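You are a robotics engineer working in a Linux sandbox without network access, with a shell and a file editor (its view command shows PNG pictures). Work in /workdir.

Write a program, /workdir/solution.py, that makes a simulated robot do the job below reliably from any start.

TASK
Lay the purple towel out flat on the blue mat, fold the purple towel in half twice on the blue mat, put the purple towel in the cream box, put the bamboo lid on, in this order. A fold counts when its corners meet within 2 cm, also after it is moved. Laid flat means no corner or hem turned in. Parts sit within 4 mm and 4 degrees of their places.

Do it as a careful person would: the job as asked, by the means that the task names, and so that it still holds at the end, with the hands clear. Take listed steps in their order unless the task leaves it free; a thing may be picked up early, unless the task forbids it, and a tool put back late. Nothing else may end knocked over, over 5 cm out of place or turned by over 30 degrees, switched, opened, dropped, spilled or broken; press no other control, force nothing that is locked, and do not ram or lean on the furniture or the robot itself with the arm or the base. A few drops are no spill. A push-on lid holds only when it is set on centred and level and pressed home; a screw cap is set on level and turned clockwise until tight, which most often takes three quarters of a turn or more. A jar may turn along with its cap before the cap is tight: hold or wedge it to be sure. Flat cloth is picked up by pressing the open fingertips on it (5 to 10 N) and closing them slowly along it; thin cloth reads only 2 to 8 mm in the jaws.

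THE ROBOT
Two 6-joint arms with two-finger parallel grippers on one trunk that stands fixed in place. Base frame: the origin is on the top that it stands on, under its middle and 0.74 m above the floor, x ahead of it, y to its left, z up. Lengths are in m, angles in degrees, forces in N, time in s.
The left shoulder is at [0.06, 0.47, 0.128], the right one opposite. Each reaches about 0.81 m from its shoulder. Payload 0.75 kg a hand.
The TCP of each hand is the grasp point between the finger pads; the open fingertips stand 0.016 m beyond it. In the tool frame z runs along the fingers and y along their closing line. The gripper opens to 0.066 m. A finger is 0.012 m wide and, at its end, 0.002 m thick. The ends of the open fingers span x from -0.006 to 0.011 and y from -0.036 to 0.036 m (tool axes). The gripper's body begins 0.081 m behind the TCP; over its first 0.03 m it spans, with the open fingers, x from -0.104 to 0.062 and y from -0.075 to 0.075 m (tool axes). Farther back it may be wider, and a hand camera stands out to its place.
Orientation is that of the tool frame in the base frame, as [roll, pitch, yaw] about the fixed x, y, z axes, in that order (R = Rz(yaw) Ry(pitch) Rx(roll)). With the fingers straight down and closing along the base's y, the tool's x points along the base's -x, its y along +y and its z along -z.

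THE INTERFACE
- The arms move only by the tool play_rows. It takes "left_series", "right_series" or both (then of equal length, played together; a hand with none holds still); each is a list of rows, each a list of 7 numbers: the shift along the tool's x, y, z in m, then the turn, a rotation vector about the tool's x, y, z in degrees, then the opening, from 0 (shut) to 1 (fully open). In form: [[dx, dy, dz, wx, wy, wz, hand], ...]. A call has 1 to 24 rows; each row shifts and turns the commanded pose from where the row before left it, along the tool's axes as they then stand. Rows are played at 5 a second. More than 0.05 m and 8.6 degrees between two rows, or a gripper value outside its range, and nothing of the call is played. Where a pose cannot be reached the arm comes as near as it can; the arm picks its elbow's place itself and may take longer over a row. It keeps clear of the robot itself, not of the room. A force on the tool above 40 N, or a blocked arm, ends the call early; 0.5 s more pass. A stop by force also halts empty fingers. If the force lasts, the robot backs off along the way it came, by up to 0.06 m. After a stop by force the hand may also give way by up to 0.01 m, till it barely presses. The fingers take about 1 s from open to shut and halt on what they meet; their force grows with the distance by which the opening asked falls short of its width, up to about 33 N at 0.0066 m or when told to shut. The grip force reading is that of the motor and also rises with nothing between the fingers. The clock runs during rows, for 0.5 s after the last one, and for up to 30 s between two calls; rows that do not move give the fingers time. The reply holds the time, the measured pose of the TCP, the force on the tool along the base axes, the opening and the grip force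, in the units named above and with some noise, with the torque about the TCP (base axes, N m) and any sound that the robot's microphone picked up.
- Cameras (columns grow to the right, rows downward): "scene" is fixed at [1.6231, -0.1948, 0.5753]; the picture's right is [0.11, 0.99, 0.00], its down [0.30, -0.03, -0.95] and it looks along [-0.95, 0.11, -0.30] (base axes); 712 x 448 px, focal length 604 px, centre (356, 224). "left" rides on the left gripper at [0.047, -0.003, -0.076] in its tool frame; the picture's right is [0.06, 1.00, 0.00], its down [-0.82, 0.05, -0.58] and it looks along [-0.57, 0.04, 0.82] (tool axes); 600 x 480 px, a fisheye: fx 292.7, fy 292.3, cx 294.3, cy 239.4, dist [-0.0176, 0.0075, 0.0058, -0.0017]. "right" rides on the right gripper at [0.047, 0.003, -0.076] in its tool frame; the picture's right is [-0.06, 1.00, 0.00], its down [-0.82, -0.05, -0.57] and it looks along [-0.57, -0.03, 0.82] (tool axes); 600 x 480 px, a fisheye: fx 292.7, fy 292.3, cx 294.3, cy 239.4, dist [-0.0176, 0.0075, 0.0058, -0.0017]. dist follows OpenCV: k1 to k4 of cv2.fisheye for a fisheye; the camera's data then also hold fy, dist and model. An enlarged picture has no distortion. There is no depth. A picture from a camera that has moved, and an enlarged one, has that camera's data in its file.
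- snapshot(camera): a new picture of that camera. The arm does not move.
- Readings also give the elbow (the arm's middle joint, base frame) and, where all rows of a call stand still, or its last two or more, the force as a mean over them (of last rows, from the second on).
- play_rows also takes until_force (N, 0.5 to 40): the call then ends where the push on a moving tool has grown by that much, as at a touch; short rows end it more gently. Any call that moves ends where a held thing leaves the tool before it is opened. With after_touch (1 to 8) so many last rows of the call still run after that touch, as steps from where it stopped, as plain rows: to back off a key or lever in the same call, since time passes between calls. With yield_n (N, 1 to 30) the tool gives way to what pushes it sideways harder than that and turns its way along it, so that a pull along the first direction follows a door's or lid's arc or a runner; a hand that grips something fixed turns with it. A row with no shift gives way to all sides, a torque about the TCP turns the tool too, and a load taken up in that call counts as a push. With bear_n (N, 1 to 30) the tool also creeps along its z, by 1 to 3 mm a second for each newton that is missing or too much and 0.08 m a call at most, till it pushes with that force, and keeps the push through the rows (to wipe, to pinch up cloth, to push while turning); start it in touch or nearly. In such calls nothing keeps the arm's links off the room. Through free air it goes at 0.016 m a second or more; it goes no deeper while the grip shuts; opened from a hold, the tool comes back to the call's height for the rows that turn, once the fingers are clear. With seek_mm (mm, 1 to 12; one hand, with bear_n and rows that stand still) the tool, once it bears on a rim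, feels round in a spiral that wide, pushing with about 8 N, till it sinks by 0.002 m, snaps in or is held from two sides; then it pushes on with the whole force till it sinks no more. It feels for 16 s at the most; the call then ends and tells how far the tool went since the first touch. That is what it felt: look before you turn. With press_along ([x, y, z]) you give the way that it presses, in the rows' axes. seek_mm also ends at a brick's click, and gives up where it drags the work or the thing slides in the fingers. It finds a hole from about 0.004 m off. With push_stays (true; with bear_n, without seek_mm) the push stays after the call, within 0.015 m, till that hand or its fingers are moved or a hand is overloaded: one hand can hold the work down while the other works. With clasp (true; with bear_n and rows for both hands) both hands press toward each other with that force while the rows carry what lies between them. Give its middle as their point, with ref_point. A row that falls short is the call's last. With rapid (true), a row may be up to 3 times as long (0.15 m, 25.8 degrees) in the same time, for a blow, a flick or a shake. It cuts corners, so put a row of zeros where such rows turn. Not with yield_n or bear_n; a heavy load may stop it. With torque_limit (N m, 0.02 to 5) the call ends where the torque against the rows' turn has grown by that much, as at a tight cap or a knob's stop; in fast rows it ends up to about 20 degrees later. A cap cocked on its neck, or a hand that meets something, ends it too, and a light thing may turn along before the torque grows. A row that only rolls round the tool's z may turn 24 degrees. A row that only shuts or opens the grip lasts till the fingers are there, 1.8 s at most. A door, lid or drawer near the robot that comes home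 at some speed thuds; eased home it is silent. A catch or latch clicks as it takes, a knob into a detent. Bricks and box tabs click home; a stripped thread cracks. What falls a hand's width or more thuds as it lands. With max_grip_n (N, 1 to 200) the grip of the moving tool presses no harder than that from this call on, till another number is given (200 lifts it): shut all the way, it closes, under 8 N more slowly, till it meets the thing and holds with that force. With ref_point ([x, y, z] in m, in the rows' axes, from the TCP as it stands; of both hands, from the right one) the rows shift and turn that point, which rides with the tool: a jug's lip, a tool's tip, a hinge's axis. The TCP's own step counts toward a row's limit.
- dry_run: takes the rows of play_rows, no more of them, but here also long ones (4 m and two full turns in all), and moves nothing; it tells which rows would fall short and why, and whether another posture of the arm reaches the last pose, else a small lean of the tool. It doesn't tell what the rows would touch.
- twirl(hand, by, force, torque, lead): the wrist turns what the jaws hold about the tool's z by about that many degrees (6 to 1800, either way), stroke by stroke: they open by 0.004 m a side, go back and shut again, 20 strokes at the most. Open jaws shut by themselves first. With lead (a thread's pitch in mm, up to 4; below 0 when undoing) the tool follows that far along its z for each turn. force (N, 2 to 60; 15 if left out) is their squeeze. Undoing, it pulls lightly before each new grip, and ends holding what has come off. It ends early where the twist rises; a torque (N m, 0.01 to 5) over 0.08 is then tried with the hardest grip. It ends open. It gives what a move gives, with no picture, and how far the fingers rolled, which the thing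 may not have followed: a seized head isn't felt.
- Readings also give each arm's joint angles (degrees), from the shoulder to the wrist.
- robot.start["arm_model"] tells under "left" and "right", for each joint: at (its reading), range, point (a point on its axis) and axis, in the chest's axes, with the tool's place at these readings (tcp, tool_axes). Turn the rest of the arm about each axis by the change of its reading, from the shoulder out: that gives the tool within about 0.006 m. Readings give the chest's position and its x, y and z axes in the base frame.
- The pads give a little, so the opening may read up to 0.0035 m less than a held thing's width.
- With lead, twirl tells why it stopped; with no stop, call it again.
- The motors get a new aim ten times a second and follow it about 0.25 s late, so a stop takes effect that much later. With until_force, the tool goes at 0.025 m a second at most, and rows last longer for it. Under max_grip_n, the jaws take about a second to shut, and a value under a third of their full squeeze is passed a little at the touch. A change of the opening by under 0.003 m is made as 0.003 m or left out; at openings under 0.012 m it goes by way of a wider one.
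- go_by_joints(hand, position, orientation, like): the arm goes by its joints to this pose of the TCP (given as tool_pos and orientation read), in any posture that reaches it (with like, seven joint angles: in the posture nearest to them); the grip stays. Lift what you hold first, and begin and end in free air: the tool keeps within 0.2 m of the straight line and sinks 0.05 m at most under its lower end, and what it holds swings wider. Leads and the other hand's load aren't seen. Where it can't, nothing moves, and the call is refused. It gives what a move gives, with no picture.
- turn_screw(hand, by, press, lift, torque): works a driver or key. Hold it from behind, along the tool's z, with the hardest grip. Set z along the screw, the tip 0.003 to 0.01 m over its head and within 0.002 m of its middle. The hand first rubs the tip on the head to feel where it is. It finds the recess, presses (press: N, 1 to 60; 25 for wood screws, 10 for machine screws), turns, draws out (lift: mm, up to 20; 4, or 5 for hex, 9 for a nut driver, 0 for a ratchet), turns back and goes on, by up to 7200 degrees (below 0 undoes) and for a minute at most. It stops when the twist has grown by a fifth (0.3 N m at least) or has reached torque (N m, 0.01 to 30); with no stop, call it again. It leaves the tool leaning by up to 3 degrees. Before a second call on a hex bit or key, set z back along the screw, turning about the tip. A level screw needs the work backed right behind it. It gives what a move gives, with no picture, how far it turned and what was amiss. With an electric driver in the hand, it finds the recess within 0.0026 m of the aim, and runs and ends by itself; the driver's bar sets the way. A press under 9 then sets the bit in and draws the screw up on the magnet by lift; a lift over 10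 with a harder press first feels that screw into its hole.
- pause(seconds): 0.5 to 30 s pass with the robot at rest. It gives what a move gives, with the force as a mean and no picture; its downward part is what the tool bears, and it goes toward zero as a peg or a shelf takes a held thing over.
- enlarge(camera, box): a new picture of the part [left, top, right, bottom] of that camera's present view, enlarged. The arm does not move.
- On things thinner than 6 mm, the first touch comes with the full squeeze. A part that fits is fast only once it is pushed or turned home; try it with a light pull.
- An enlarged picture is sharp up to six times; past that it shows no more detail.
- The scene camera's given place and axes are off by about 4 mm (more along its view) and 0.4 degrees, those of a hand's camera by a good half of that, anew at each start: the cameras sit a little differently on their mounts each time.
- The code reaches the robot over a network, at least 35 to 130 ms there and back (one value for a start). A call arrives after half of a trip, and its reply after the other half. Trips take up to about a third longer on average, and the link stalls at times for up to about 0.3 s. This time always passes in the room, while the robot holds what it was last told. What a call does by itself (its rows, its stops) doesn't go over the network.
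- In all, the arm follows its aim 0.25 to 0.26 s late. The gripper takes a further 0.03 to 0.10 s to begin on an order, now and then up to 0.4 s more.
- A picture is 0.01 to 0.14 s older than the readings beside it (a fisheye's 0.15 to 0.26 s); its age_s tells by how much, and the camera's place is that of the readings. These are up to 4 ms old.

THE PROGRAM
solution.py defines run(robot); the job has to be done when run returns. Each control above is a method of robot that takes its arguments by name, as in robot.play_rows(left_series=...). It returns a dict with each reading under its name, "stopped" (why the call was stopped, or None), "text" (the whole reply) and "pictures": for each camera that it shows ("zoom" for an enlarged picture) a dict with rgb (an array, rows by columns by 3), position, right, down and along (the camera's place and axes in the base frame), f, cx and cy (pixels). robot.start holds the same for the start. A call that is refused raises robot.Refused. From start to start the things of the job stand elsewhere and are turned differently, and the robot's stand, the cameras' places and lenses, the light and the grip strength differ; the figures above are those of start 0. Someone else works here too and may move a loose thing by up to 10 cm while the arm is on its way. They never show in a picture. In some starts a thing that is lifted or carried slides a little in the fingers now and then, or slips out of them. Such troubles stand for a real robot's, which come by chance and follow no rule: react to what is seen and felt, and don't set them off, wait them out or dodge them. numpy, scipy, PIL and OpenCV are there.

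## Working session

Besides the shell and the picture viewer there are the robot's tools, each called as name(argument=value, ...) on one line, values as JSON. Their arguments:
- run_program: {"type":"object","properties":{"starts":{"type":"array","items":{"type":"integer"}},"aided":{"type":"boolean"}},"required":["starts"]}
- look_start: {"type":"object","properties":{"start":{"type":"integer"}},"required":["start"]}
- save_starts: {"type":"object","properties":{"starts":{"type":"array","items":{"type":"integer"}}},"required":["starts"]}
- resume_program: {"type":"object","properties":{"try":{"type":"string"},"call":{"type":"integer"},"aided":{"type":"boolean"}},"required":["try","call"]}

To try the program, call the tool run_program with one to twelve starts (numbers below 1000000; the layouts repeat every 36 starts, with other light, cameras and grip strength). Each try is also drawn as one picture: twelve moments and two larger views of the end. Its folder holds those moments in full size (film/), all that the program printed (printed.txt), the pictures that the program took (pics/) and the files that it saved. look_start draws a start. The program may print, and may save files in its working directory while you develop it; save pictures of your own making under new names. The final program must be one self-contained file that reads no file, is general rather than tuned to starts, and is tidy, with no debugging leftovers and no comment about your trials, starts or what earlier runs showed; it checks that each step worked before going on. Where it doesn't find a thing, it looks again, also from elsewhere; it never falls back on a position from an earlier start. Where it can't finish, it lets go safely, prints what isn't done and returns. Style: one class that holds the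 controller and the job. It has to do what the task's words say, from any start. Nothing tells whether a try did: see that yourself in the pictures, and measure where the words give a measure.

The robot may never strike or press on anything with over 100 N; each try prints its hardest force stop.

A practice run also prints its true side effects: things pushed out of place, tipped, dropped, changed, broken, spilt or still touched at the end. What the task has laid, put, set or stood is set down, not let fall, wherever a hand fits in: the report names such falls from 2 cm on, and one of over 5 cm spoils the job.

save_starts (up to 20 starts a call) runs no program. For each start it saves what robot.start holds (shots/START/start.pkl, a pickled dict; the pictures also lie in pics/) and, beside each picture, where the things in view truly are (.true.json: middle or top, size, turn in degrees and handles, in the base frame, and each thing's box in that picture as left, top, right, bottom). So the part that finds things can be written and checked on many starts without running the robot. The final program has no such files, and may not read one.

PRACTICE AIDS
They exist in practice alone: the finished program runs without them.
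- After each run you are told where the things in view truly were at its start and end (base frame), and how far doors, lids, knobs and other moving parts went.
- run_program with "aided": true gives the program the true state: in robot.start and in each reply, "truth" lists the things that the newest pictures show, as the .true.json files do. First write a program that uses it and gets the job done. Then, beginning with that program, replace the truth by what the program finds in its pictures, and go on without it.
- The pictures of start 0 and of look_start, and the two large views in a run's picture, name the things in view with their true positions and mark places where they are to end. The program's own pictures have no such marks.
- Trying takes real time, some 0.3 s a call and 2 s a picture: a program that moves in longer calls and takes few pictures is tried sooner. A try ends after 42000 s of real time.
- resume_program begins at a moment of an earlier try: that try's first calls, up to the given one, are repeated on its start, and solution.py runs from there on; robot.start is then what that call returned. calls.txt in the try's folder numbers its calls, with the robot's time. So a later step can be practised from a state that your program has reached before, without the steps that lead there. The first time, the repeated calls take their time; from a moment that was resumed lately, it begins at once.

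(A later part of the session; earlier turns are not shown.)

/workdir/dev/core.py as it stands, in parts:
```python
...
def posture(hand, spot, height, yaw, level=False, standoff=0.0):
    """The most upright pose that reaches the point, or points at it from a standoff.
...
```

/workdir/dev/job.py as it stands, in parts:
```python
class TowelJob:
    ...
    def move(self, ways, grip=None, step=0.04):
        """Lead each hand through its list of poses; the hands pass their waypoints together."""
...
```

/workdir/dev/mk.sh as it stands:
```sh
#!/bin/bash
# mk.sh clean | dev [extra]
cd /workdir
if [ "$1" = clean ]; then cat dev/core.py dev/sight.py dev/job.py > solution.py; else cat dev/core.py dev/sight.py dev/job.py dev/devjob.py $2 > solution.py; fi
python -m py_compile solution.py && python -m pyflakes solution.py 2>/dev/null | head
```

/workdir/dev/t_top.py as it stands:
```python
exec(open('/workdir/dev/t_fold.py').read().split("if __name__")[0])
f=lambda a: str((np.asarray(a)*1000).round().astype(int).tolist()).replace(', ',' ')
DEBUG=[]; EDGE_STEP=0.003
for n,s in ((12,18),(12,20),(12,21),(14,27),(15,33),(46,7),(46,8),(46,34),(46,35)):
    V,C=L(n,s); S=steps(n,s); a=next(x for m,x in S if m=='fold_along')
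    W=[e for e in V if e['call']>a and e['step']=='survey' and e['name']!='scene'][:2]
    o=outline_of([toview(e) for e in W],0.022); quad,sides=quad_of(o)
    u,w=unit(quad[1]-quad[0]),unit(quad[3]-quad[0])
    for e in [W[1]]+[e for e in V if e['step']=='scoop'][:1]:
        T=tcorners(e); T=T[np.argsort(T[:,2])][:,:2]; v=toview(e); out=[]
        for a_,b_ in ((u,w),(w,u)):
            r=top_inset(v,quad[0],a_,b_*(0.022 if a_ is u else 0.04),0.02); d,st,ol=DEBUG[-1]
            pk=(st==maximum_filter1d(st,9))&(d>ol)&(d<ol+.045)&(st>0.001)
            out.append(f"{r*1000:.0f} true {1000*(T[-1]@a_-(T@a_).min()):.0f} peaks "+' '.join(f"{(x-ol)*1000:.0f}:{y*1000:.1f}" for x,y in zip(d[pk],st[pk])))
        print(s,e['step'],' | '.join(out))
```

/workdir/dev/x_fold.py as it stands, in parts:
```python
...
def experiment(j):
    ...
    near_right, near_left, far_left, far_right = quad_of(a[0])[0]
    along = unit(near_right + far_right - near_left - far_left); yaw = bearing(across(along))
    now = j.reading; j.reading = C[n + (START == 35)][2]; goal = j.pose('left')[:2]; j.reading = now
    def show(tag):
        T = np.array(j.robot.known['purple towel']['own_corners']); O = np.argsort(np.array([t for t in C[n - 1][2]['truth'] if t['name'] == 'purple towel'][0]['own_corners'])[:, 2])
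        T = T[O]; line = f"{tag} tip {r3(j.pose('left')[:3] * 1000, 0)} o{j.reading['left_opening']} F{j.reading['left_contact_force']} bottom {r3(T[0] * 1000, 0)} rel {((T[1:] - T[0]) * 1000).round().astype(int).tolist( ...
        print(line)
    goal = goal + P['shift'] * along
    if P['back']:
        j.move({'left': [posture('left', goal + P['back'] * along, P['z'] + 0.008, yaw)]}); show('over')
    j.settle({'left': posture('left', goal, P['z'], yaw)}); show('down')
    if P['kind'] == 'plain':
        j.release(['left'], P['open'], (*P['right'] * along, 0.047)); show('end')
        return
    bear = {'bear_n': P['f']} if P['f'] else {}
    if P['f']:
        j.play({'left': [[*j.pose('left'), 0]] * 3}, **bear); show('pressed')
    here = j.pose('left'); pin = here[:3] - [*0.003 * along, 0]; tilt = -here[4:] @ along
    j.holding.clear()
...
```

View /workdir/view/a.png

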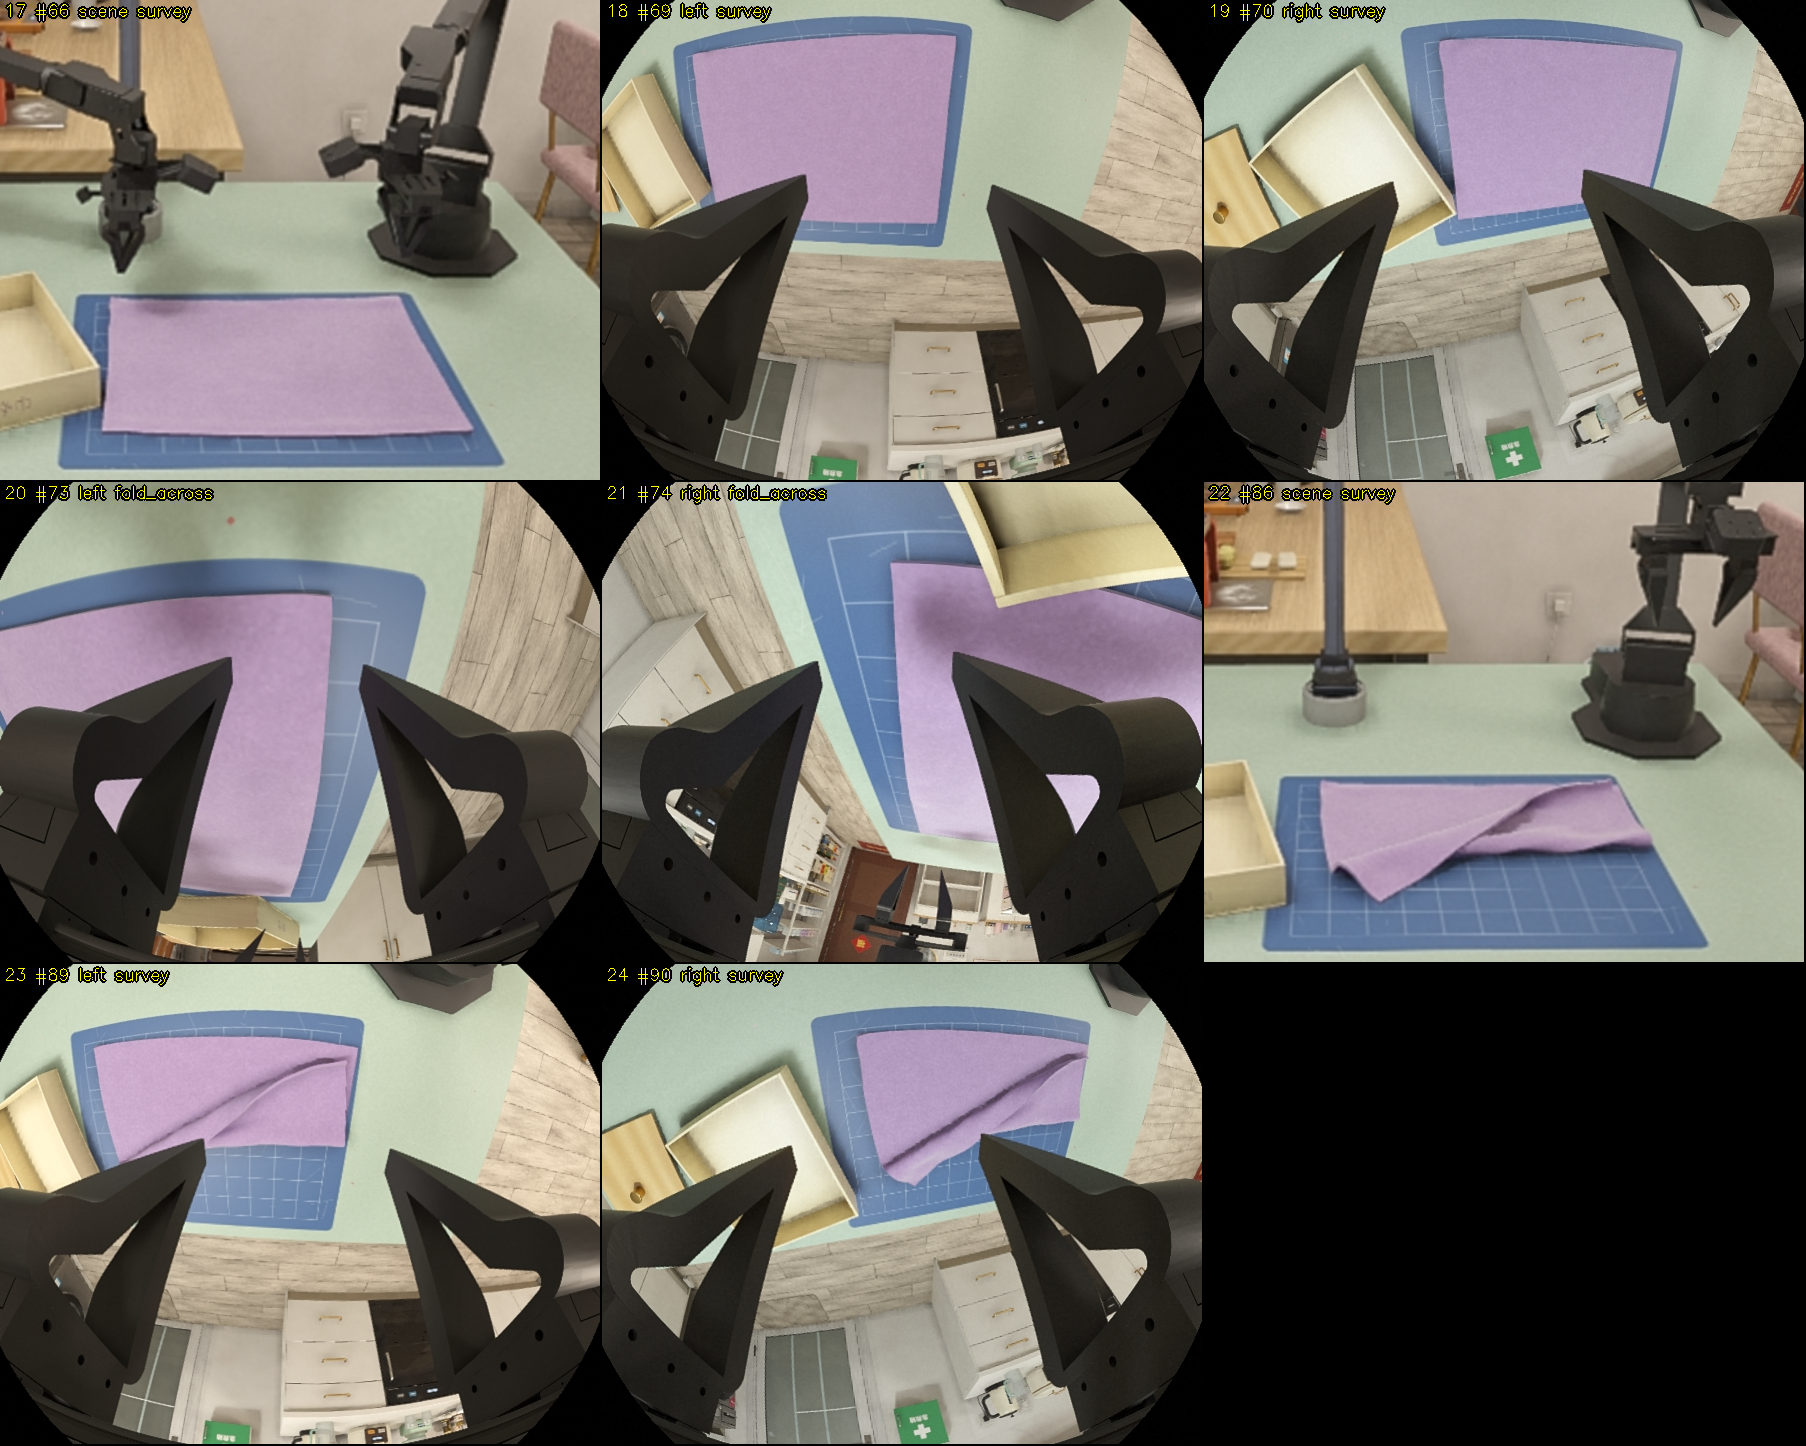

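```bash
cd /workdir && sed -i 's/for e in \[W\[1\]\]/for e in [W[-1]]/' dev/t_top.py && python dev/t_top.py
```

```text
18 survey 10 true 11 peaks 10:12.1 22:2.2 30:1.3 40:2.0 | 4 true 4 peaks 4:84.5 15:2.4 24:1.4 36:1.2
20 survey 12 true 13 peaks 12:13.0 25:1.4 34:1.5 42:2.5 | 0 true 3 peaks 12:1.7 26:1.1 43:1.8
21 survey 28 true 27 peaks 28:8.9 38:1.1 | 0 true 0 peaks 39:1.9
27 survey 18 true 13 peaks 7:19.7 18:15.5 28:1.4 43:1.7 | 1 true 0 peaks 1:84.4 11:1.4 23:1.4 28:1.4 42:1.5
33 survey 11 true 7 peaks 11:7.3 | 5 true 4 peaks 5:56.4
7 survey 13 true 10 peaks 13:13.1 24:1.2 27:1.6 40:1.9 | 0 true 2 peaks 11:1.6
7 scoop 12 true 10 peaks 12:73.7 19:1.4 26:2.1 33:2.1 37:2.2 41:1.7 | 43 true 2 peaks 9:3.4 22:3.6 26:4.2 29:3.9 43:3.4
8 survey 29 true 26 peaks 18:6.5 29:15.7 41:2.0 | 5 true 3 peaks 5:48.0 18:1.4 28:1.1
8 scoop 29 true 26 peaks 7:1.7 17:45.2 29:87.6 37:1.5 42:2.3 | 39 true 3 peaks 1:75.3 13:4.5 20:1.3 24:2.8 39:3.1
34 survey 16 true 13 peaks 1:7.3 16:7.4 27:1.2 45:1.1 | 0 true 0 peaks 
34 scoop 11 true 13 peaks 11:63.0 19:2.1 22:2.9 32:1.9 36:2.0 41:1.8 | 42 true 0 peaks 9:4.8 22:2.2 26:2.9 29:3.2 32:2.4 42:3.6
35 survey 28 true 23 peaks 11:21.4 28:19.2 | 10 true 5 peaks 3:11.5 10:24.4
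35 scoop 25 true 23 peaks 8:130.3 25:80.0 36:1.7 39:1.2 42:2.2 | 45 true 5 peaks 1:28.5 5:46.4 15:4.8 22:2.3 27:2.5 34:1.5 45:4.0
```

```bash
cd /workdir/dev && python - <<'E'
s=open('x_fold.py').read()
s=s.replace('''    if P['back']:
        j.move({'left': [posture('left', goal + P['back'] * along, P['z'] + 0.008, yaw)]}); show('over')
''','''    for b, z in P['path']:
        j.move({'left': [posture('left', goal - b * along, z, yaw)]}); show(f'at {b} {z}')
''')
open('x_fold.py','w').write(s)
E
cat > variants.json <<'E'
{"base": {"kind": "pin", "shift": 0.014, "path": [], "z": 0.026, "open": 0.6, "right": 0.015, "f": 0, "tilt": -10},
 "list": [{"path": [[0.04, 0.1], [0.015, 0.075], [0.004, 0.05]]}, {"path": [[0.02, 0.045]]}, {"path": [[0.06, 0.13], [0.02, 0.11], [-0.005, 0.07]]}]}
E
echo 0 > k.txt; ./mk.sh dev dev/x_fold.py
```

```text
(no output)
```

resume_program(try="046_start8", call=131, aided=true)

```text
start 8: the program ran to its end; ended at 188 s after 7 calls; force stops 0; side effects: none; picture: runs/049_start8/film.png
truly, at the start (base frame, m): purple towel middle [0.376, 0.457, 0.026], its own corners [[0.361, 0.377, 0.003], [0.481, 0.461, 0.009], [0.275, 0.528, 0.003], [0.383, 0.355, 0.04]], 23% lying open; blue mat top [0.335, 0.105, 0.0], turned 90.0 degrees; cream box top [0.334, -0.226, 0.005], turned 86.0 degrees; cream box middle [0.334, -0.226, 0.028], turned 86.0 degrees; bamboo lid middle [0.292, -0.47, 0.017], turned 94.0 degrees
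truly, at the end (base frame, m): purple towel middle [0.274, 0.056, 0.012], its own corners [[0.201, -0.032, 0.011], [0.2, -0.043, 0.017], [0.204, -0.033, 0.022], [0.199, -0.028, 0.006]], 26% lying open; blue mat top [0.335, 0.105, 0.0], turned 90.0 degrees; cream box top [0.334, -0.226, 0.005], turned 86.0 degrees; cream box middle [0.334, -0.226, 0.028], turned 86.0 degrees; bamboo lid middle [0.292, -0.47, 0.017], turned 94.0 degrees; tube lamp body middle [0.195, -0.005, -0.144], turned 90.0 degrees; plug-in lamp tube middle [0.242, -0.25, -0.177], turned 90.0 degrees; plug-in lamp tube middle [0.242, -0.305, -0.177], turned 90.0 degrees; lamp tube board middle [0.195, -0.31, -0.183], turned 90.0 degrees; plug-in lamp tube middle [0.242, -0.36, -0.177], turned 90.0 degrees; dust extractor housing middle [0.192, -0.005, -0.318], turned 90.0 degrees; mirror pan middle [0.269, 0.3, -0.172], turned 90.0 degrees; plug-in lamp tube middle [0.242, -0.415, -0.177], turned 90.0 degrees; lamp cover board middle [0.195, 0.3, -0.187], turned 90.0 degrees
at 0.04 0.1 tip [273.0, 32.0, 86.0] o0.0047 F[0.5, -0.1, -4.4] bottom [203.0, -32.0, 10.0] rel [[6, -4, 9], [9, 64, 103], [15, 68, 102]]
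at 0.015 0.075 tip [280.0, 11.0, 87.0] o0.0047 F[-4.2, 10.2, -2.0] bottom [203.0, -32.0, 10.0] rel [[6, -4, 9], [15, 39, 103], [21, 44, 103]]
at 0.004 0.05 tip [272.0, -4.0, 53.0] o0.0047 F[-4.6, 10.3, -2.4] bottom [203.0, -32.0, 10.0] rel [[5, -4, 8], [8, 23, 68], [14, 28, 68]]
down tip [274.0, -7.0, 24.0] o0.0047 F[1.4, -0.9, 4.3] bottom [202.0, -29.0, 11.0] rel [[4, -4, 6], [12, 5, 40], [18, 12, 42]]
open tip [271.0, -21.0, 17.0] o0.0395 F[3.9, -8.4, 1.1] bottom [199.0, -28.0, 7.0] rel [[3, -4, 6], [5, -16, 13], [8, -5, 17]]
end tip [274.0, -34.0, 70.0] o0.0395 F[-2.8, 7.3, -2.1] bottom [199.0, -28.0, 6.0] rel [[2, -4, 5], [1, -15, 11], [5, -5, 16]]
```

resume_program(try="046_start8", call=131, aided=true)

```text
start 8: the program ran to its end; ended at 186 s after 4 calls; force stops 0; side effects: none; picture: runs/050_start8/film.png
truly, at the start (base frame, m): purple towel middle [0.376, 0.457, 0.026], its own corners [[0.361, 0.377, 0.003], [0.481, 0.461, 0.009], [0.275, 0.528, 0.003], [0.383, 0.355, 0.04]], 23% lying open; blue mat top [0.335, 0.105, 0.0], turned 90.0 degrees; cream box top [0.334, -0.226, 0.005], turned 86.0 degrees; cream box middle [0.334, -0.226, 0.028], turned 86.0 degrees; bamboo lid middle [0.292, -0.47, 0.017], turned 94.0 degrees
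truly, at the end (base frame, m): purple towel middle [0.273, 0.055, 0.012], its own corners [[0.201, -0.041, 0.013], [0.202, -0.038, 0.019], [0.205, -0.03, 0.023], [0.198, -0.038, 0.008]], 26% lying open; blue mat top [0.335, 0.105, 0.0], turned 90.0 degrees; cream box top [0.334, -0.226, 0.005], turned 86.0 degrees; cream box middle [0.334, -0.226, 0.028], turned 86.0 degrees; bamboo lid middle [0.292, -0.47, 0.017], turned 94.0 degrees; tube lamp body middle [0.195, -0.005, -0.144], turned 90.0 degrees; plug-in lamp tube middle [0.242, -0.25, -0.177], turned 90.0 degrees; plug-in lamp tube middle [0.242, -0.305, -0.177], turned 90.0 degrees; lamp tube board middle [0.195, -0.31, -0.183], turned 90.0 degrees; plug-in lamp tube middle [0.242, -0.36, -0.177], turned 90.0 degrees; dust extractor housing middle [0.192, -0.005, -0.318], turned 90.0 degrees; mirror pan middle [0.269, 0.3, -0.172], turned 90.0 degrees; plug-in lamp tube middle [0.242, -0.415, -0.177], turned 90.0 degrees; lamp cover board middle [0.195, 0.3, -0.187], turned 90.0 degrees
at 0.02 0.045 tip [276.0, 15.0, 45.0] o0.0047 F[-3.2, 10.9, -0.8] bottom [203.0, -32.0, 10.0] rel [[6, -4, 9], [12, 40, 61], [18, 45, 61]]
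down tip [274.0, -6.0, 25.0] o0.0047 F[-3.3, 10.5, -0.1] bottom [202.0, -36.0, 10.0] rel [[5, -4, 9], [12, 16, 41], [18, 23, 44]]
open tip [271.0, -27.0, 21.0] o0.0395 F[4.7, -10.4, -0.2] bottom [199.0, -38.0, 8.0] rel [[2, -4, 6], [4, 0, 11], [7, 7, 16]]
end tip [276.0, -39.0, 73.0] o0.0393 F[-1.2, 5.6, -1.6] bottom [198.0, -38.0, 8.0] rel [[3, -3, 5], [4, 0, 11], [7, 8, 15]]
```

```bash
cd /workdir/dev; wc -l core.py sight.py job.py devjob.py; cat mk.sh; cat core.py
```

```text
  382 core.py
  229 sight.py
  667 job.py
  101 devjob.py
 1379 total
#!/bin/bash
# mk.sh clean | dev [extra]
cd /workdir
if [ "$1" = clean ]; then cat dev/core.py dev/sight.py dev/job.py > solution.py; else cat dev/core.py dev/sight.py dev/job.py dev/devjob.py $2 > solution.py; fi
python -m py_compile solution.py && python -m pyflakes solution.py 2>/dev/null | head
from itertools import combinations
from types import SimpleNamespace

import cv2
import numpy as np
from scipy.ndimage import gaussian_filter, gaussian_filter1d, maximum_filter1d, median_filter
from scipy.optimize import least_squares
from scipy.spatial import cKDTree
from scipy.spatial.transform import Rotation

HANDS = ("left", "right")
SHOULDER = {"left": np.array([0.06, 0.47, 0.128]), "right": np.array([0.06, -0.47, 0.128])}
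UPPER_ARM, FOREARM, WRIST_TO_TCP, TCP_TO_TIP = 0.3059, 0.3, 0.2, 0.016
FULL_OPENING = 0.066
FINGER_CORNER = (0.0075, 0.034)
MOST_LEAN = 26
FINGERS_DOWN = np.diag([-1.0, 1.0, -1.0])
OFFSET_SPREAD = np.array([0.015, 0.012, 0.012, 0.05, 0.03, 0.05, 0.01, 0.01, 0.003])
PLAY_SPREAD = np.repeat([0.0012, 0.004], 3)
MARKS = 100

MAT_HALF = np.array([0.185, 0.23])
GRID_HALF, GRID_STEP = np.array([0.16, 0.2]), 0.04
TABLE_TINT = np.array([-0.075, -0.035])

TOWEL_WIDTH, TOWEL_LENGTH, LAYER = 0.297, 0.396, 0.0055
FLAT = (0.389, 0.287)
FOLDED_ONCE, FOLDED_TWICE = (0.393, 0.143), (0.189, 0.142)
EDGE_INSET, EDGE_BITE, EDGE_GRIP, HELD_HEM = 0.018, 0.012, 0.7, 0.031
STACK_INSET, STACK_ROOM, STACK_HELD, STACK_LEAST = 0.06, 0.065, 0.012, 0.008
SCOOP_TILTS, CARRY_TILT = (19, 20.5, 22, 24, 26.5, *[28] * 8), 21
LAYING = [(0.08, 0.25), (0.08, 0.18), (0.062, 0.148), (0.012, 0.1), (-0.035, 0.068), (-0.052, 0.054), (-0.027, 0.025)]

CASE_HALF, OPENING_HALF = np.array([0.124, 0.099]), np.array([0.12, 0.095])
RIM_HEIGHT, PLATE, PLUG, KNOB_GRIP = 0.055, 0.005, 0.007, 0.008

PARKING = {"left": ((0.3, 0.42), 0.25, 0), "right": ((0.28, -0.36), 0.24, 20)}
CLEAR_HEIGHT, LID_CARRY = 0.11, 0.105

CELL = 0.002
PLAN = np.stack(np.meshgrid(np.arange(0.0, 0.66, CELL), np.arange(-0.8, 0.8, CELL), indexing="ij"), -1)
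WORKTOP = (np.abs(PLAN - [0.34, 0]) < [0.26, 0.64]).all(-1)


class Setback(Exception):
    """A step did not work out."""


# ---------------------------------------------------------------- geometry
# A hand's pose is [x, y, z, yaw, lean_x, lean_y]: the point between its fingertips, the heading
# of its camera (the jaws close across it), and how far the fingers are swung toward +x and +y.

def rotation(vector):
    return Rotation.from_rotvec(np.asarray(vector, float)).as_matrix()


def turn(degrees):
    return rotation([0, 0, np.radians(degrees)])


def heading(degrees):
    return np.array([np.cos(np.radians(degrees)), np.sin(np.radians(degrees))])


def bearing(vector):
    return float(np.degrees(np.arctan2(vector[1], vector[0])))


def wrap(degrees, period=360.0):
    return (degrees + period / 2) % period - period / 2


def unit(vector):
    return vector / (np.linalg.norm(vector, axis=-1, keepdims=True) + 1e-12)


def across(vector):
    return np.array([-vector[1], vector[0]])


def axes_of(pose):
    return rotation(np.radians([pose[5], -pose[4], 0])) @ turn(pose[3]) @ FINGERS_DOWN


def pose_of(hand, tip, axes):
    lean = unit(axes[:2, 2]) * np.degrees(np.arccos(np.clip(-axes[2, 2], -1, 1)))
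    upright = rotation(np.radians([lean[1], -lean[0], 0])).T @ axes
    arm = bearing(tip - SHOULDER[hand])
    return np.array([*tip, arm + wrap(bearing(-upright[:, 0]) - arm), *lean])


def skeleton(hand, tcp, axes):
    """The arm's six joints with its tool at this pose: a point of each one's axis, and the axes."""
    shoulder, wrist = SHOULDER[hand], tcp - WRIST_TO_TCP * axes[:, 2]
    span = np.clip(np.linalg.norm(wrist - shoulder), 0.05, UPPER_ARM + FOREARM - 1e-4)
    hinge = unit(np.cross([0, 0, 1], wrist - shoulder))
    lift = np.arccos((UPPER_ARM**2 + span**2 - FOREARM**2) / (2 * UPPER_ARM * span))
    elbow = shoulder + UPPER_ARM * rotation(-lift * hinge) @ unit(wrist - shoulder)
    forearm = unit(wrist - elbow)
    return (np.array([shoulder, shoulder, elbow, wrist, wrist, wrist]),
            np.array([[0, 0, 1], hinge, hinge, forearm, unit(np.cross(forearm, axes[:, 2])), axes[:, 2]]))


def error_model(hand, tcp, axes):
    """The tool's shift and turn per unit of offset in each joint and of shift in the arm's foot."""
    points, spins = skeleton(hand, tcp, axes)
    return np.hstack([np.hstack([np.cross(spins, tcp - points), spins]).T, np.eye(6, 3)])


def within_reach(hand, pose):
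    """Whether the arm gets to the pose with some room to spare in every joint."""
    axes = axes_of(pose)
    points, spins = skeleton(hand, pose[:3] - TCP_TO_TIP * axes[:, 2], axes)
    forearm = spins[3] @ axes
    span, rise = np.linalg.norm(points[3] - points[0]), (points[2, 2] - points[0, 2]) / UPPER_ARM
    bend, roll = np.degrees(np.arccos(np.clip(forearm[2], -1, 1))), bearing(forearm[:2] * [-1, 1])
    return bool(0.17 < span < 0.588 and rise > 0.225 and 12 < bend < 119 and abs(roll) < 166)


def posture(hand, spot, height, yaw, level=False, standoff=0.0):
    """The most upright pose that reaches the point, or points at it from a standoff.

    Level: with both fingertips equally high, if it can."""
    out = unit(np.asarray(spot) - SHOULDER[hand][:2])
    yaw = bearing(out) + wrap(yaw - bearing(out))
    along = heading(yaw) * np.sign(heading(yaw) @ out + 1e-9)
    for way, most in [(along, MOST_LEAN + 1)] * level + [(out, 95)]:
        for lean in np.arange(0, most, 2.0):
            pose = np.array([*spot, height, yaw, *(way * lean)])
            pose[:3] -= standoff * axes_of(pose)[:, 2]
            if within_reach(hand, pose):
                return pose
    raise Setback(f"a place is out of the {hand} hand's reach")


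def level_yaw(hand, spot, yaw):
    """The yaw nearest to this one at which both fingertips get down on the spot without much lean."""
    out = np.asarray(spot) - SHOULDER[hand][:2]
    for trial in np.linspace(yaw, yaw + wrap(bearing(out) - yaw, 180), 16):
        if abs(posture(hand, spot, 0.01, trial, True)[4:] @ across(heading(trial))) < 1:
            break
    return trial


def swung(hand, pose, lean):
    """The pose with as much of this further lean as the arm allows."""
    poses = [pose + [0, 0, 0, 0, *(share * np.asarray(lean))] for share in np.linspace(1, 0, 11)]
    return next((pose for pose in poses if within_reach(hand, pose)), pose)


def pinning(pin, inward, opening, tilt):
    """A hand's pose and grip with its inner fingertip at the pin, and the outer one lower by the tilt."""
    middle = pin - opening / 2 * np.array([*heading(tilt)[0] * inward, heading(tilt)[1]])
    return np.array([*middle, wrap(bearing(inward) - 90), *tilt * inward, opening / FULL_OPENING])


def read_pose(reading, hand):
    axes = Rotation.from_euler("xyz", reading[hand + "_orientation"], degrees=True).as_matrix()
    return np.array(reading[hand + "_tool_pos"], float), axes


def with_sag(hand, tcp, axes):
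    """The aim that lets the soft arm come to rest at this pose."""
    out = tcp[:2] - SHOULDER[hand][:2]
    return tcp + [0, 0, 0.055 * out @ out], rotation([*across(out) * -0.058, 0]) @ axes


# ---------------------------------------------------------------- pictures

def make_view(picture, cast=(0.0, 0.0)):
    """A picture with its camera, its log brightness and its red and blue tints against green."""
    u, _, vt = np.linalg.svd(np.array([picture["right"], picture["down"], picture["along"]]).T)
    logs = np.log(cv2.GaussianBlur(picture["rgb"].astype(np.float32), (0, 0), 1.0) + 4)
    return SimpleNamespace(
        rgb=picture["rgb"], at=np.array(picture["position"], float), axes=u @ vt,
        focal=np.array([picture["f"], picture.get("fy", picture["f"])]),
        centre=np.array([picture["cx"], picture["cy"]]),
        fisheye=np.array(picture["dist"]) if picture.get("model") == "fisheye" else None,
        light=logs[..., 1], red=logs[..., 0] - logs[..., 1] - np.float32(cast[0]),
        blue=logs[..., 2] - logs[..., 1] - np.float32(cast[1]))


def lens_gain(view, angle):
    return np.polyval([*view.fisheye[::-1], 1.0], np.minimum(angle**2, 2.5))


def project(view, points):
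    local = (np.asarray(points, float) - view.at) @ view.axes
    if view.fisheye is None:
        return local[..., :2] / np.maximum(local[..., 2:], 1e-6) * view.focal + view.centre
    angle = np.arctan2(np.linalg.norm(local[..., :2], axis=-1, keepdims=True), local[..., 2:])
    return unit(local[..., :2]) * angle * lens_gain(view, angle) * view.focal + view.centre


def rays(view, pixels):
    flat = (np.asarray(pixels, float) - view.centre) / view.focal
    if view.fisheye is None:
        return unit(np.concatenate([flat, np.ones_like(flat[..., :1])], -1)) @ view.axes.T
    angle = radius = np.linalg.norm(flat, axis=-1, keepdims=True)
    for _ in range(4):
        angle = radius / lens_gain(view, angle)
    return np.concatenate([unit(flat) * np.sin(angle), np.cos(angle)], -1) @ view.axes.T


def on_level(view, pixels, height=0.0):
    """Where the pixels' rays meet a level plane (x, y)."""
    ray = rays(view, pixels)
    return view.at[:2] + ray[..., :2] * (height - view.at[2]) / np.minimum(ray[..., 2:], -1e-3)


def sample(image, pixels):
    """The image's values at an array of pixels; 0 outside it."""
    pixels = np.asarray(pixels, np.float32)
    flat = pixels.reshape(-1, 2)
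    rows = np.zeros((len(flat) // 1024 + 1, 1024, 2), np.float32)
    rows.reshape(-1, 2)[:len(flat)] = flat
    values = cv2.remap(image.astype(np.float32), rows, None, cv2.INTER_LINEAR)
    return values.reshape(-1, *image.shape[2:])[:len(flat)].reshape(*pixels.shape[:-1], *image.shape[2:])


def morph(mask, operation, size):
    disc = cv2.getStructuringElement(cv2.MORPH_ELLIPSE, (size, size))
    return cv2.morphologyEx(mask.astype(np.uint8), operation, disc) > 0


def lit(view, share):
    return view.light > np.percentile(view.light[::4, ::4], 95) + np.log(share)


def mat_mask(view):
    mask = (view.blue - view.red > 0.15) & (view.red < 0.1 * view.blue) & (view.blue > 0.06) & lit(view, 0.3)
    return morph(morph(mask, cv2.MORPH_CLOSE, 3), cv2.MORPH_OPEN, 5)


def table_mask(view):
    mask = np.hypot(view.red - TABLE_TINT[0], view.blue - TABLE_TINT[1]) < 0.05
    mask |= (view.rgb.min(-1) > 230) & ~towel_mask(view)
    return morph(mask & lit(view, 0.45), cv2.MORPH_OPEN, 3)


def towel_mask(view, dimmest=0.42):
    mask = (view.red > 0.03) & (view.red > 0.17 * view.blue) & (view.blue > 0.07) & (view.red + view.blue > 0.15)
    bright = view.light + view.blue > np.percentile(view.light[::4, ::4], 95) + np.log(dimmest)
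    glaring = (view.rgb[..., ::2].min(-1) > 244) & (np.minimum(view.red, view.blue) > 0.025)
    return morph(mask & bright | glaring, cv2.MORPH_OPEN, 3)


def colour_cast(view):
    """How far this camera's rendering of the table top lies from the table's own tint."""
    x, y = np.meshgrid(np.arange(0.08, 0.52, 0.005), np.arange(-0.58, 0.58, 0.005))
    pixels = project(view, np.stack([x, y, 0 * x], -1))
    pixels = pixels[sample(lit(view, 0.55), pixels) > 0.99]
    clipped = sample(view.rgb.max(-1), pixels) > 250
    casts = (sample(np.dstack([view.red, view.blue]), pixels) - TABLE_TINT) * ~clipped[:, None]
    bins = np.arange(-0.2, 0.201, 0.005)
    counts = gaussian_filter(np.histogram2d(*casts.T, bins=(bins, bins), weights=1 - 0.9 * clipped)[0], 3)
    choices = np.stack(np.meshgrid(bins[:-1], bins[:-1], indexing="ij"), -1) + 0.0025
    counts = (counts + 1e-6) * np.exp(-(choices**2).sum(-1) / 0.02)
    return choices[np.unravel_index(counts.argmax(), counts.shape)]


def crests(response, normal, where):
    """Sub-pixel maxima of a response along its normals: rows of x, y, normal x, normal y."""
    y, x = np.nonzero(where)
    at, normal = np.stack([x, y], -1), normal[y, x]
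    before, here, after = sample(response, at - normal), response[y, x], sample(response, at + normal)
    shift = 0.5 * (before - after) / np.minimum(before - 2 * here + after, -1e-9)
    return np.hstack([at + normal * shift[:, None], normal])[(here >= before) & (here > after)]


def edges(image, where, least):
    slope = np.dstack([cv2.Sobel(image, -1, 1, 0), cv2.Sobel(image, -1, 0, 1)]) / 8
    size = np.linalg.norm(slope, axis=-1)
    return crests(size, unit(slope), where & (size > least))


def mat_marks(view):
    """Points on the mat's outline and on its printed lines."""
    mat = mat_mask(view)
    grey = view.rgb[..., 0].astype(np.float32) + view.rgb[..., 1]
    border = morph(mat, cv2.MORPH_DILATE, 9) & morph(table_mask(view), cv2.MORPH_DILATE, 9)
    outline = edges(cv2.GaussianBlur(grey, (0, 0), 1.2), border, 8)
    smooth = cv2.GaussianBlur(np.log(grey + 8), (0, 0), 1.5)
    xx, xy, yy = (cv2.Sobel(smooth, -1, *order) / 4 for order in ((2, 0), (1, 1), (0, 2)))
    ridge, angle = np.hypot((xx - yy) / 2, xy) - (xx + yy) / 2, 0.5 * np.arctan2(-2 * xy, yy - xx)
    inside = morph(mat, cv2.MORPH_ERODE, 9) & (ridge > 0.006)
    return outline, crests(ridge, np.dstack([np.cos(angle), np.sin(angle)]), inside)


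def thin(rows, most):
    return rows[::len(rows) // most + 1]


def move_view(view, pivot, error):
    """The view with its camera shifted by error[:3] and turned about the pivot by error[3:]."""
    spin = rotation(error[3:6])
    return SimpleNamespace(**{**vars(view), "at": pivot + error[:3] + spin @ (view.at - pivot), "axes": spin @ view.axes})


def fit_to_mat(view, pivot, guess, variance, mat):
    """The camera's error (shift, turn about the pivot) that puts the mat's lines in their places.

    Gives it with its covariance, or None. The guess and its covariance weigh in."""
    outline, lines = mat_marks(view)
    marks = np.vstack([thin(outline, 400), thin(lines, 1200)])
    printed = np.arange(len(marks)) >= len(thin(outline, 400))
    to_mat = turn(mat[2]).T
    seen = move_view(view, pivot, guess)
    spot = (on_level(seen, marks[:, :2]) - mat[:2]) @ to_mat[:2, :2].T
    along = marks[:, :2] + marks[:, [3, 2]] * [-1, 1]
    run = unit((on_level(seen, along) - mat[:2]) @ to_mat[:2, :2].T - spot)
    keep = (np.abs(spot) < MAT_HALF + 0.09).all(1) & (np.abs(run).max(1) > 0.95) & (rays(seen, marks[:, :2])[:, 2] < -0.3)
    if keep.sum() < 120:
        return None
    ray, printed = rays(view, marks[keep, :2]), printed[keep]
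    sheet = unit(np.cross(ray, rays(view, along[keep])))
    fixed = np.abs(run[keep]).argmin(1)
    index = np.arange(len(ray))
    scale, whiten = np.sqrt(np.diag(variance)), np.linalg.inv(np.linalg.cholesky(variance))

    def slant(spin):
        misses = (sheet @ (to_mat @ rotation(spin)).T)[index, 1 - fixed]
        return np.concatenate([misses / 0.05, (spin - guess[3:]) / scale[3:]])

    def misses(error):
        """How far each mark lies from its nearest line, in metres and in pixels."""
        spin = rotation(error[3:])
        eye = to_mat @ (pivot + error[:3] + spin @ (view.at - pivot) - [*mat[:2], 0])
        way = ray @ (to_mat @ spin).T
        down = np.minimum(way[:, 2], -1e-3)
        place = eye[fixed] - way[index, fixed] * eye[2] / down
        line = np.clip(np.round(place / GRID_STEP) * GRID_STEP, -GRID_HALF[fixed], GRID_HALF[fixed])
        line = np.where(printed, line, np.sign(place) * MAT_HALF[fixed])
        return line - place, (line - place) * down / np.hypot(line - eye[fixed], eye[2]) * view.focal[0]

    def cost(error, width):
        miss = misses(error)[1] / width
        return np.concatenate([np.sign(miss) * np.sqrt(np.log1p(miss**2) * min(MARKS / len(miss), 0.25)), whiten @ (error - guess)])

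    def on_outline(error):
        gaps = [misses(error)[0][~printed & (fixed == axis)] for axis in (0, 1)]
        return error + [*to_mat[:2, :2].T @ [np.median(gap) if len(gap) > 10 else 0 for gap in gaps], 0, 0, 0, 0]

    results = []
    upright = np.concatenate([guess[:3], least_squares(slant, guess[3:], loss="soft_l1", x_scale=0.01).x])
    for error in (guess, on_outline(upright), upright, on_outline(guess)):
        for width in (6.0, 2.0, 0.8):
            fit = least_squares(cost, error, args=(width,), x_scale=scale, max_nfev=12, ftol=1e-3)
            error = fit.x
        good = np.abs(misses(error)[1]) < 1.2
        sides = [good[~printed & (fixed == axis)] for axis in (0, 1)]
        edge_share = min(side.mean() if len(side) > 20 else 1 for side in sides)
        plausible = np.linalg.norm(whiten @ (error - guess)) < 7
        if plausible and edge_share > 0.3 and min((good & (fixed == axis)).sum() for axis in (0, 1)) > 30:
            results.append((good.mean(), (error, np.linalg.inv(fit.jac.T @ fit.jac))))
            if good.mean() > 0.7 and edge_share > 0.6:
                break
    share, best = max(results, key=lambda result: result[0], default=(0, None))
    return best if share > 0.5 else None


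def mount_shift(view, tcp, axes):
    """The camera's true place against its given one (tool axes), from the open fingers' outer corners."""
    corners = np.array([[FINGER_CORNER[0], side * FINGER_CORNER[1], TCP_TO_TIP] for side in (-1, 1)])
    expected = project(view, tcp + corners @ axes.T)
    dark = ~lit(view, 0.48) & (np.hypot(view.red, view.blue) < 0.16)
    count, labels = cv2.connectedComponents(morph(dark, cv2.MORPH_OPEN, 3).astype(np.uint8))
    found = []
    for side, pixel in zip((-1, 1), expected):
        x, y = (pixel + [side * 55, 55]).astype(int)
        rows, columns = np.nonzero(labels == max(np.bincount(labels[y - 15:y + 15, x - 15:x + 15].ravel(), minlength=2)[1:].argmax() + 1, 1))
        points = np.stack([columns, rows], -1)
        points = points[np.linalg.norm(points - pixel, axis=1) < 50]
        if len(points) < 200:
            return None
        found.append(points[np.argsort(points @ [side * 0.6, 0.8])[:4]].mean(0))
    sight = rays(view, np.array(found)) @ axes
    eye = (view.at - tcp) @ axes
    normal = np.eye(3) - sight[:, :, None] * sight[:, None, :]
    shift = np.linalg.solve(normal.sum(0), np.einsum("nij,nj->i", normal, corners - eye))
    miss = np.abs(np.einsum("nij,nj->ni", normal, corners - eye - shift)).max()
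    return shift if miss < 0.0012 and np.linalg.norm(shift) < 0.012 else None
```

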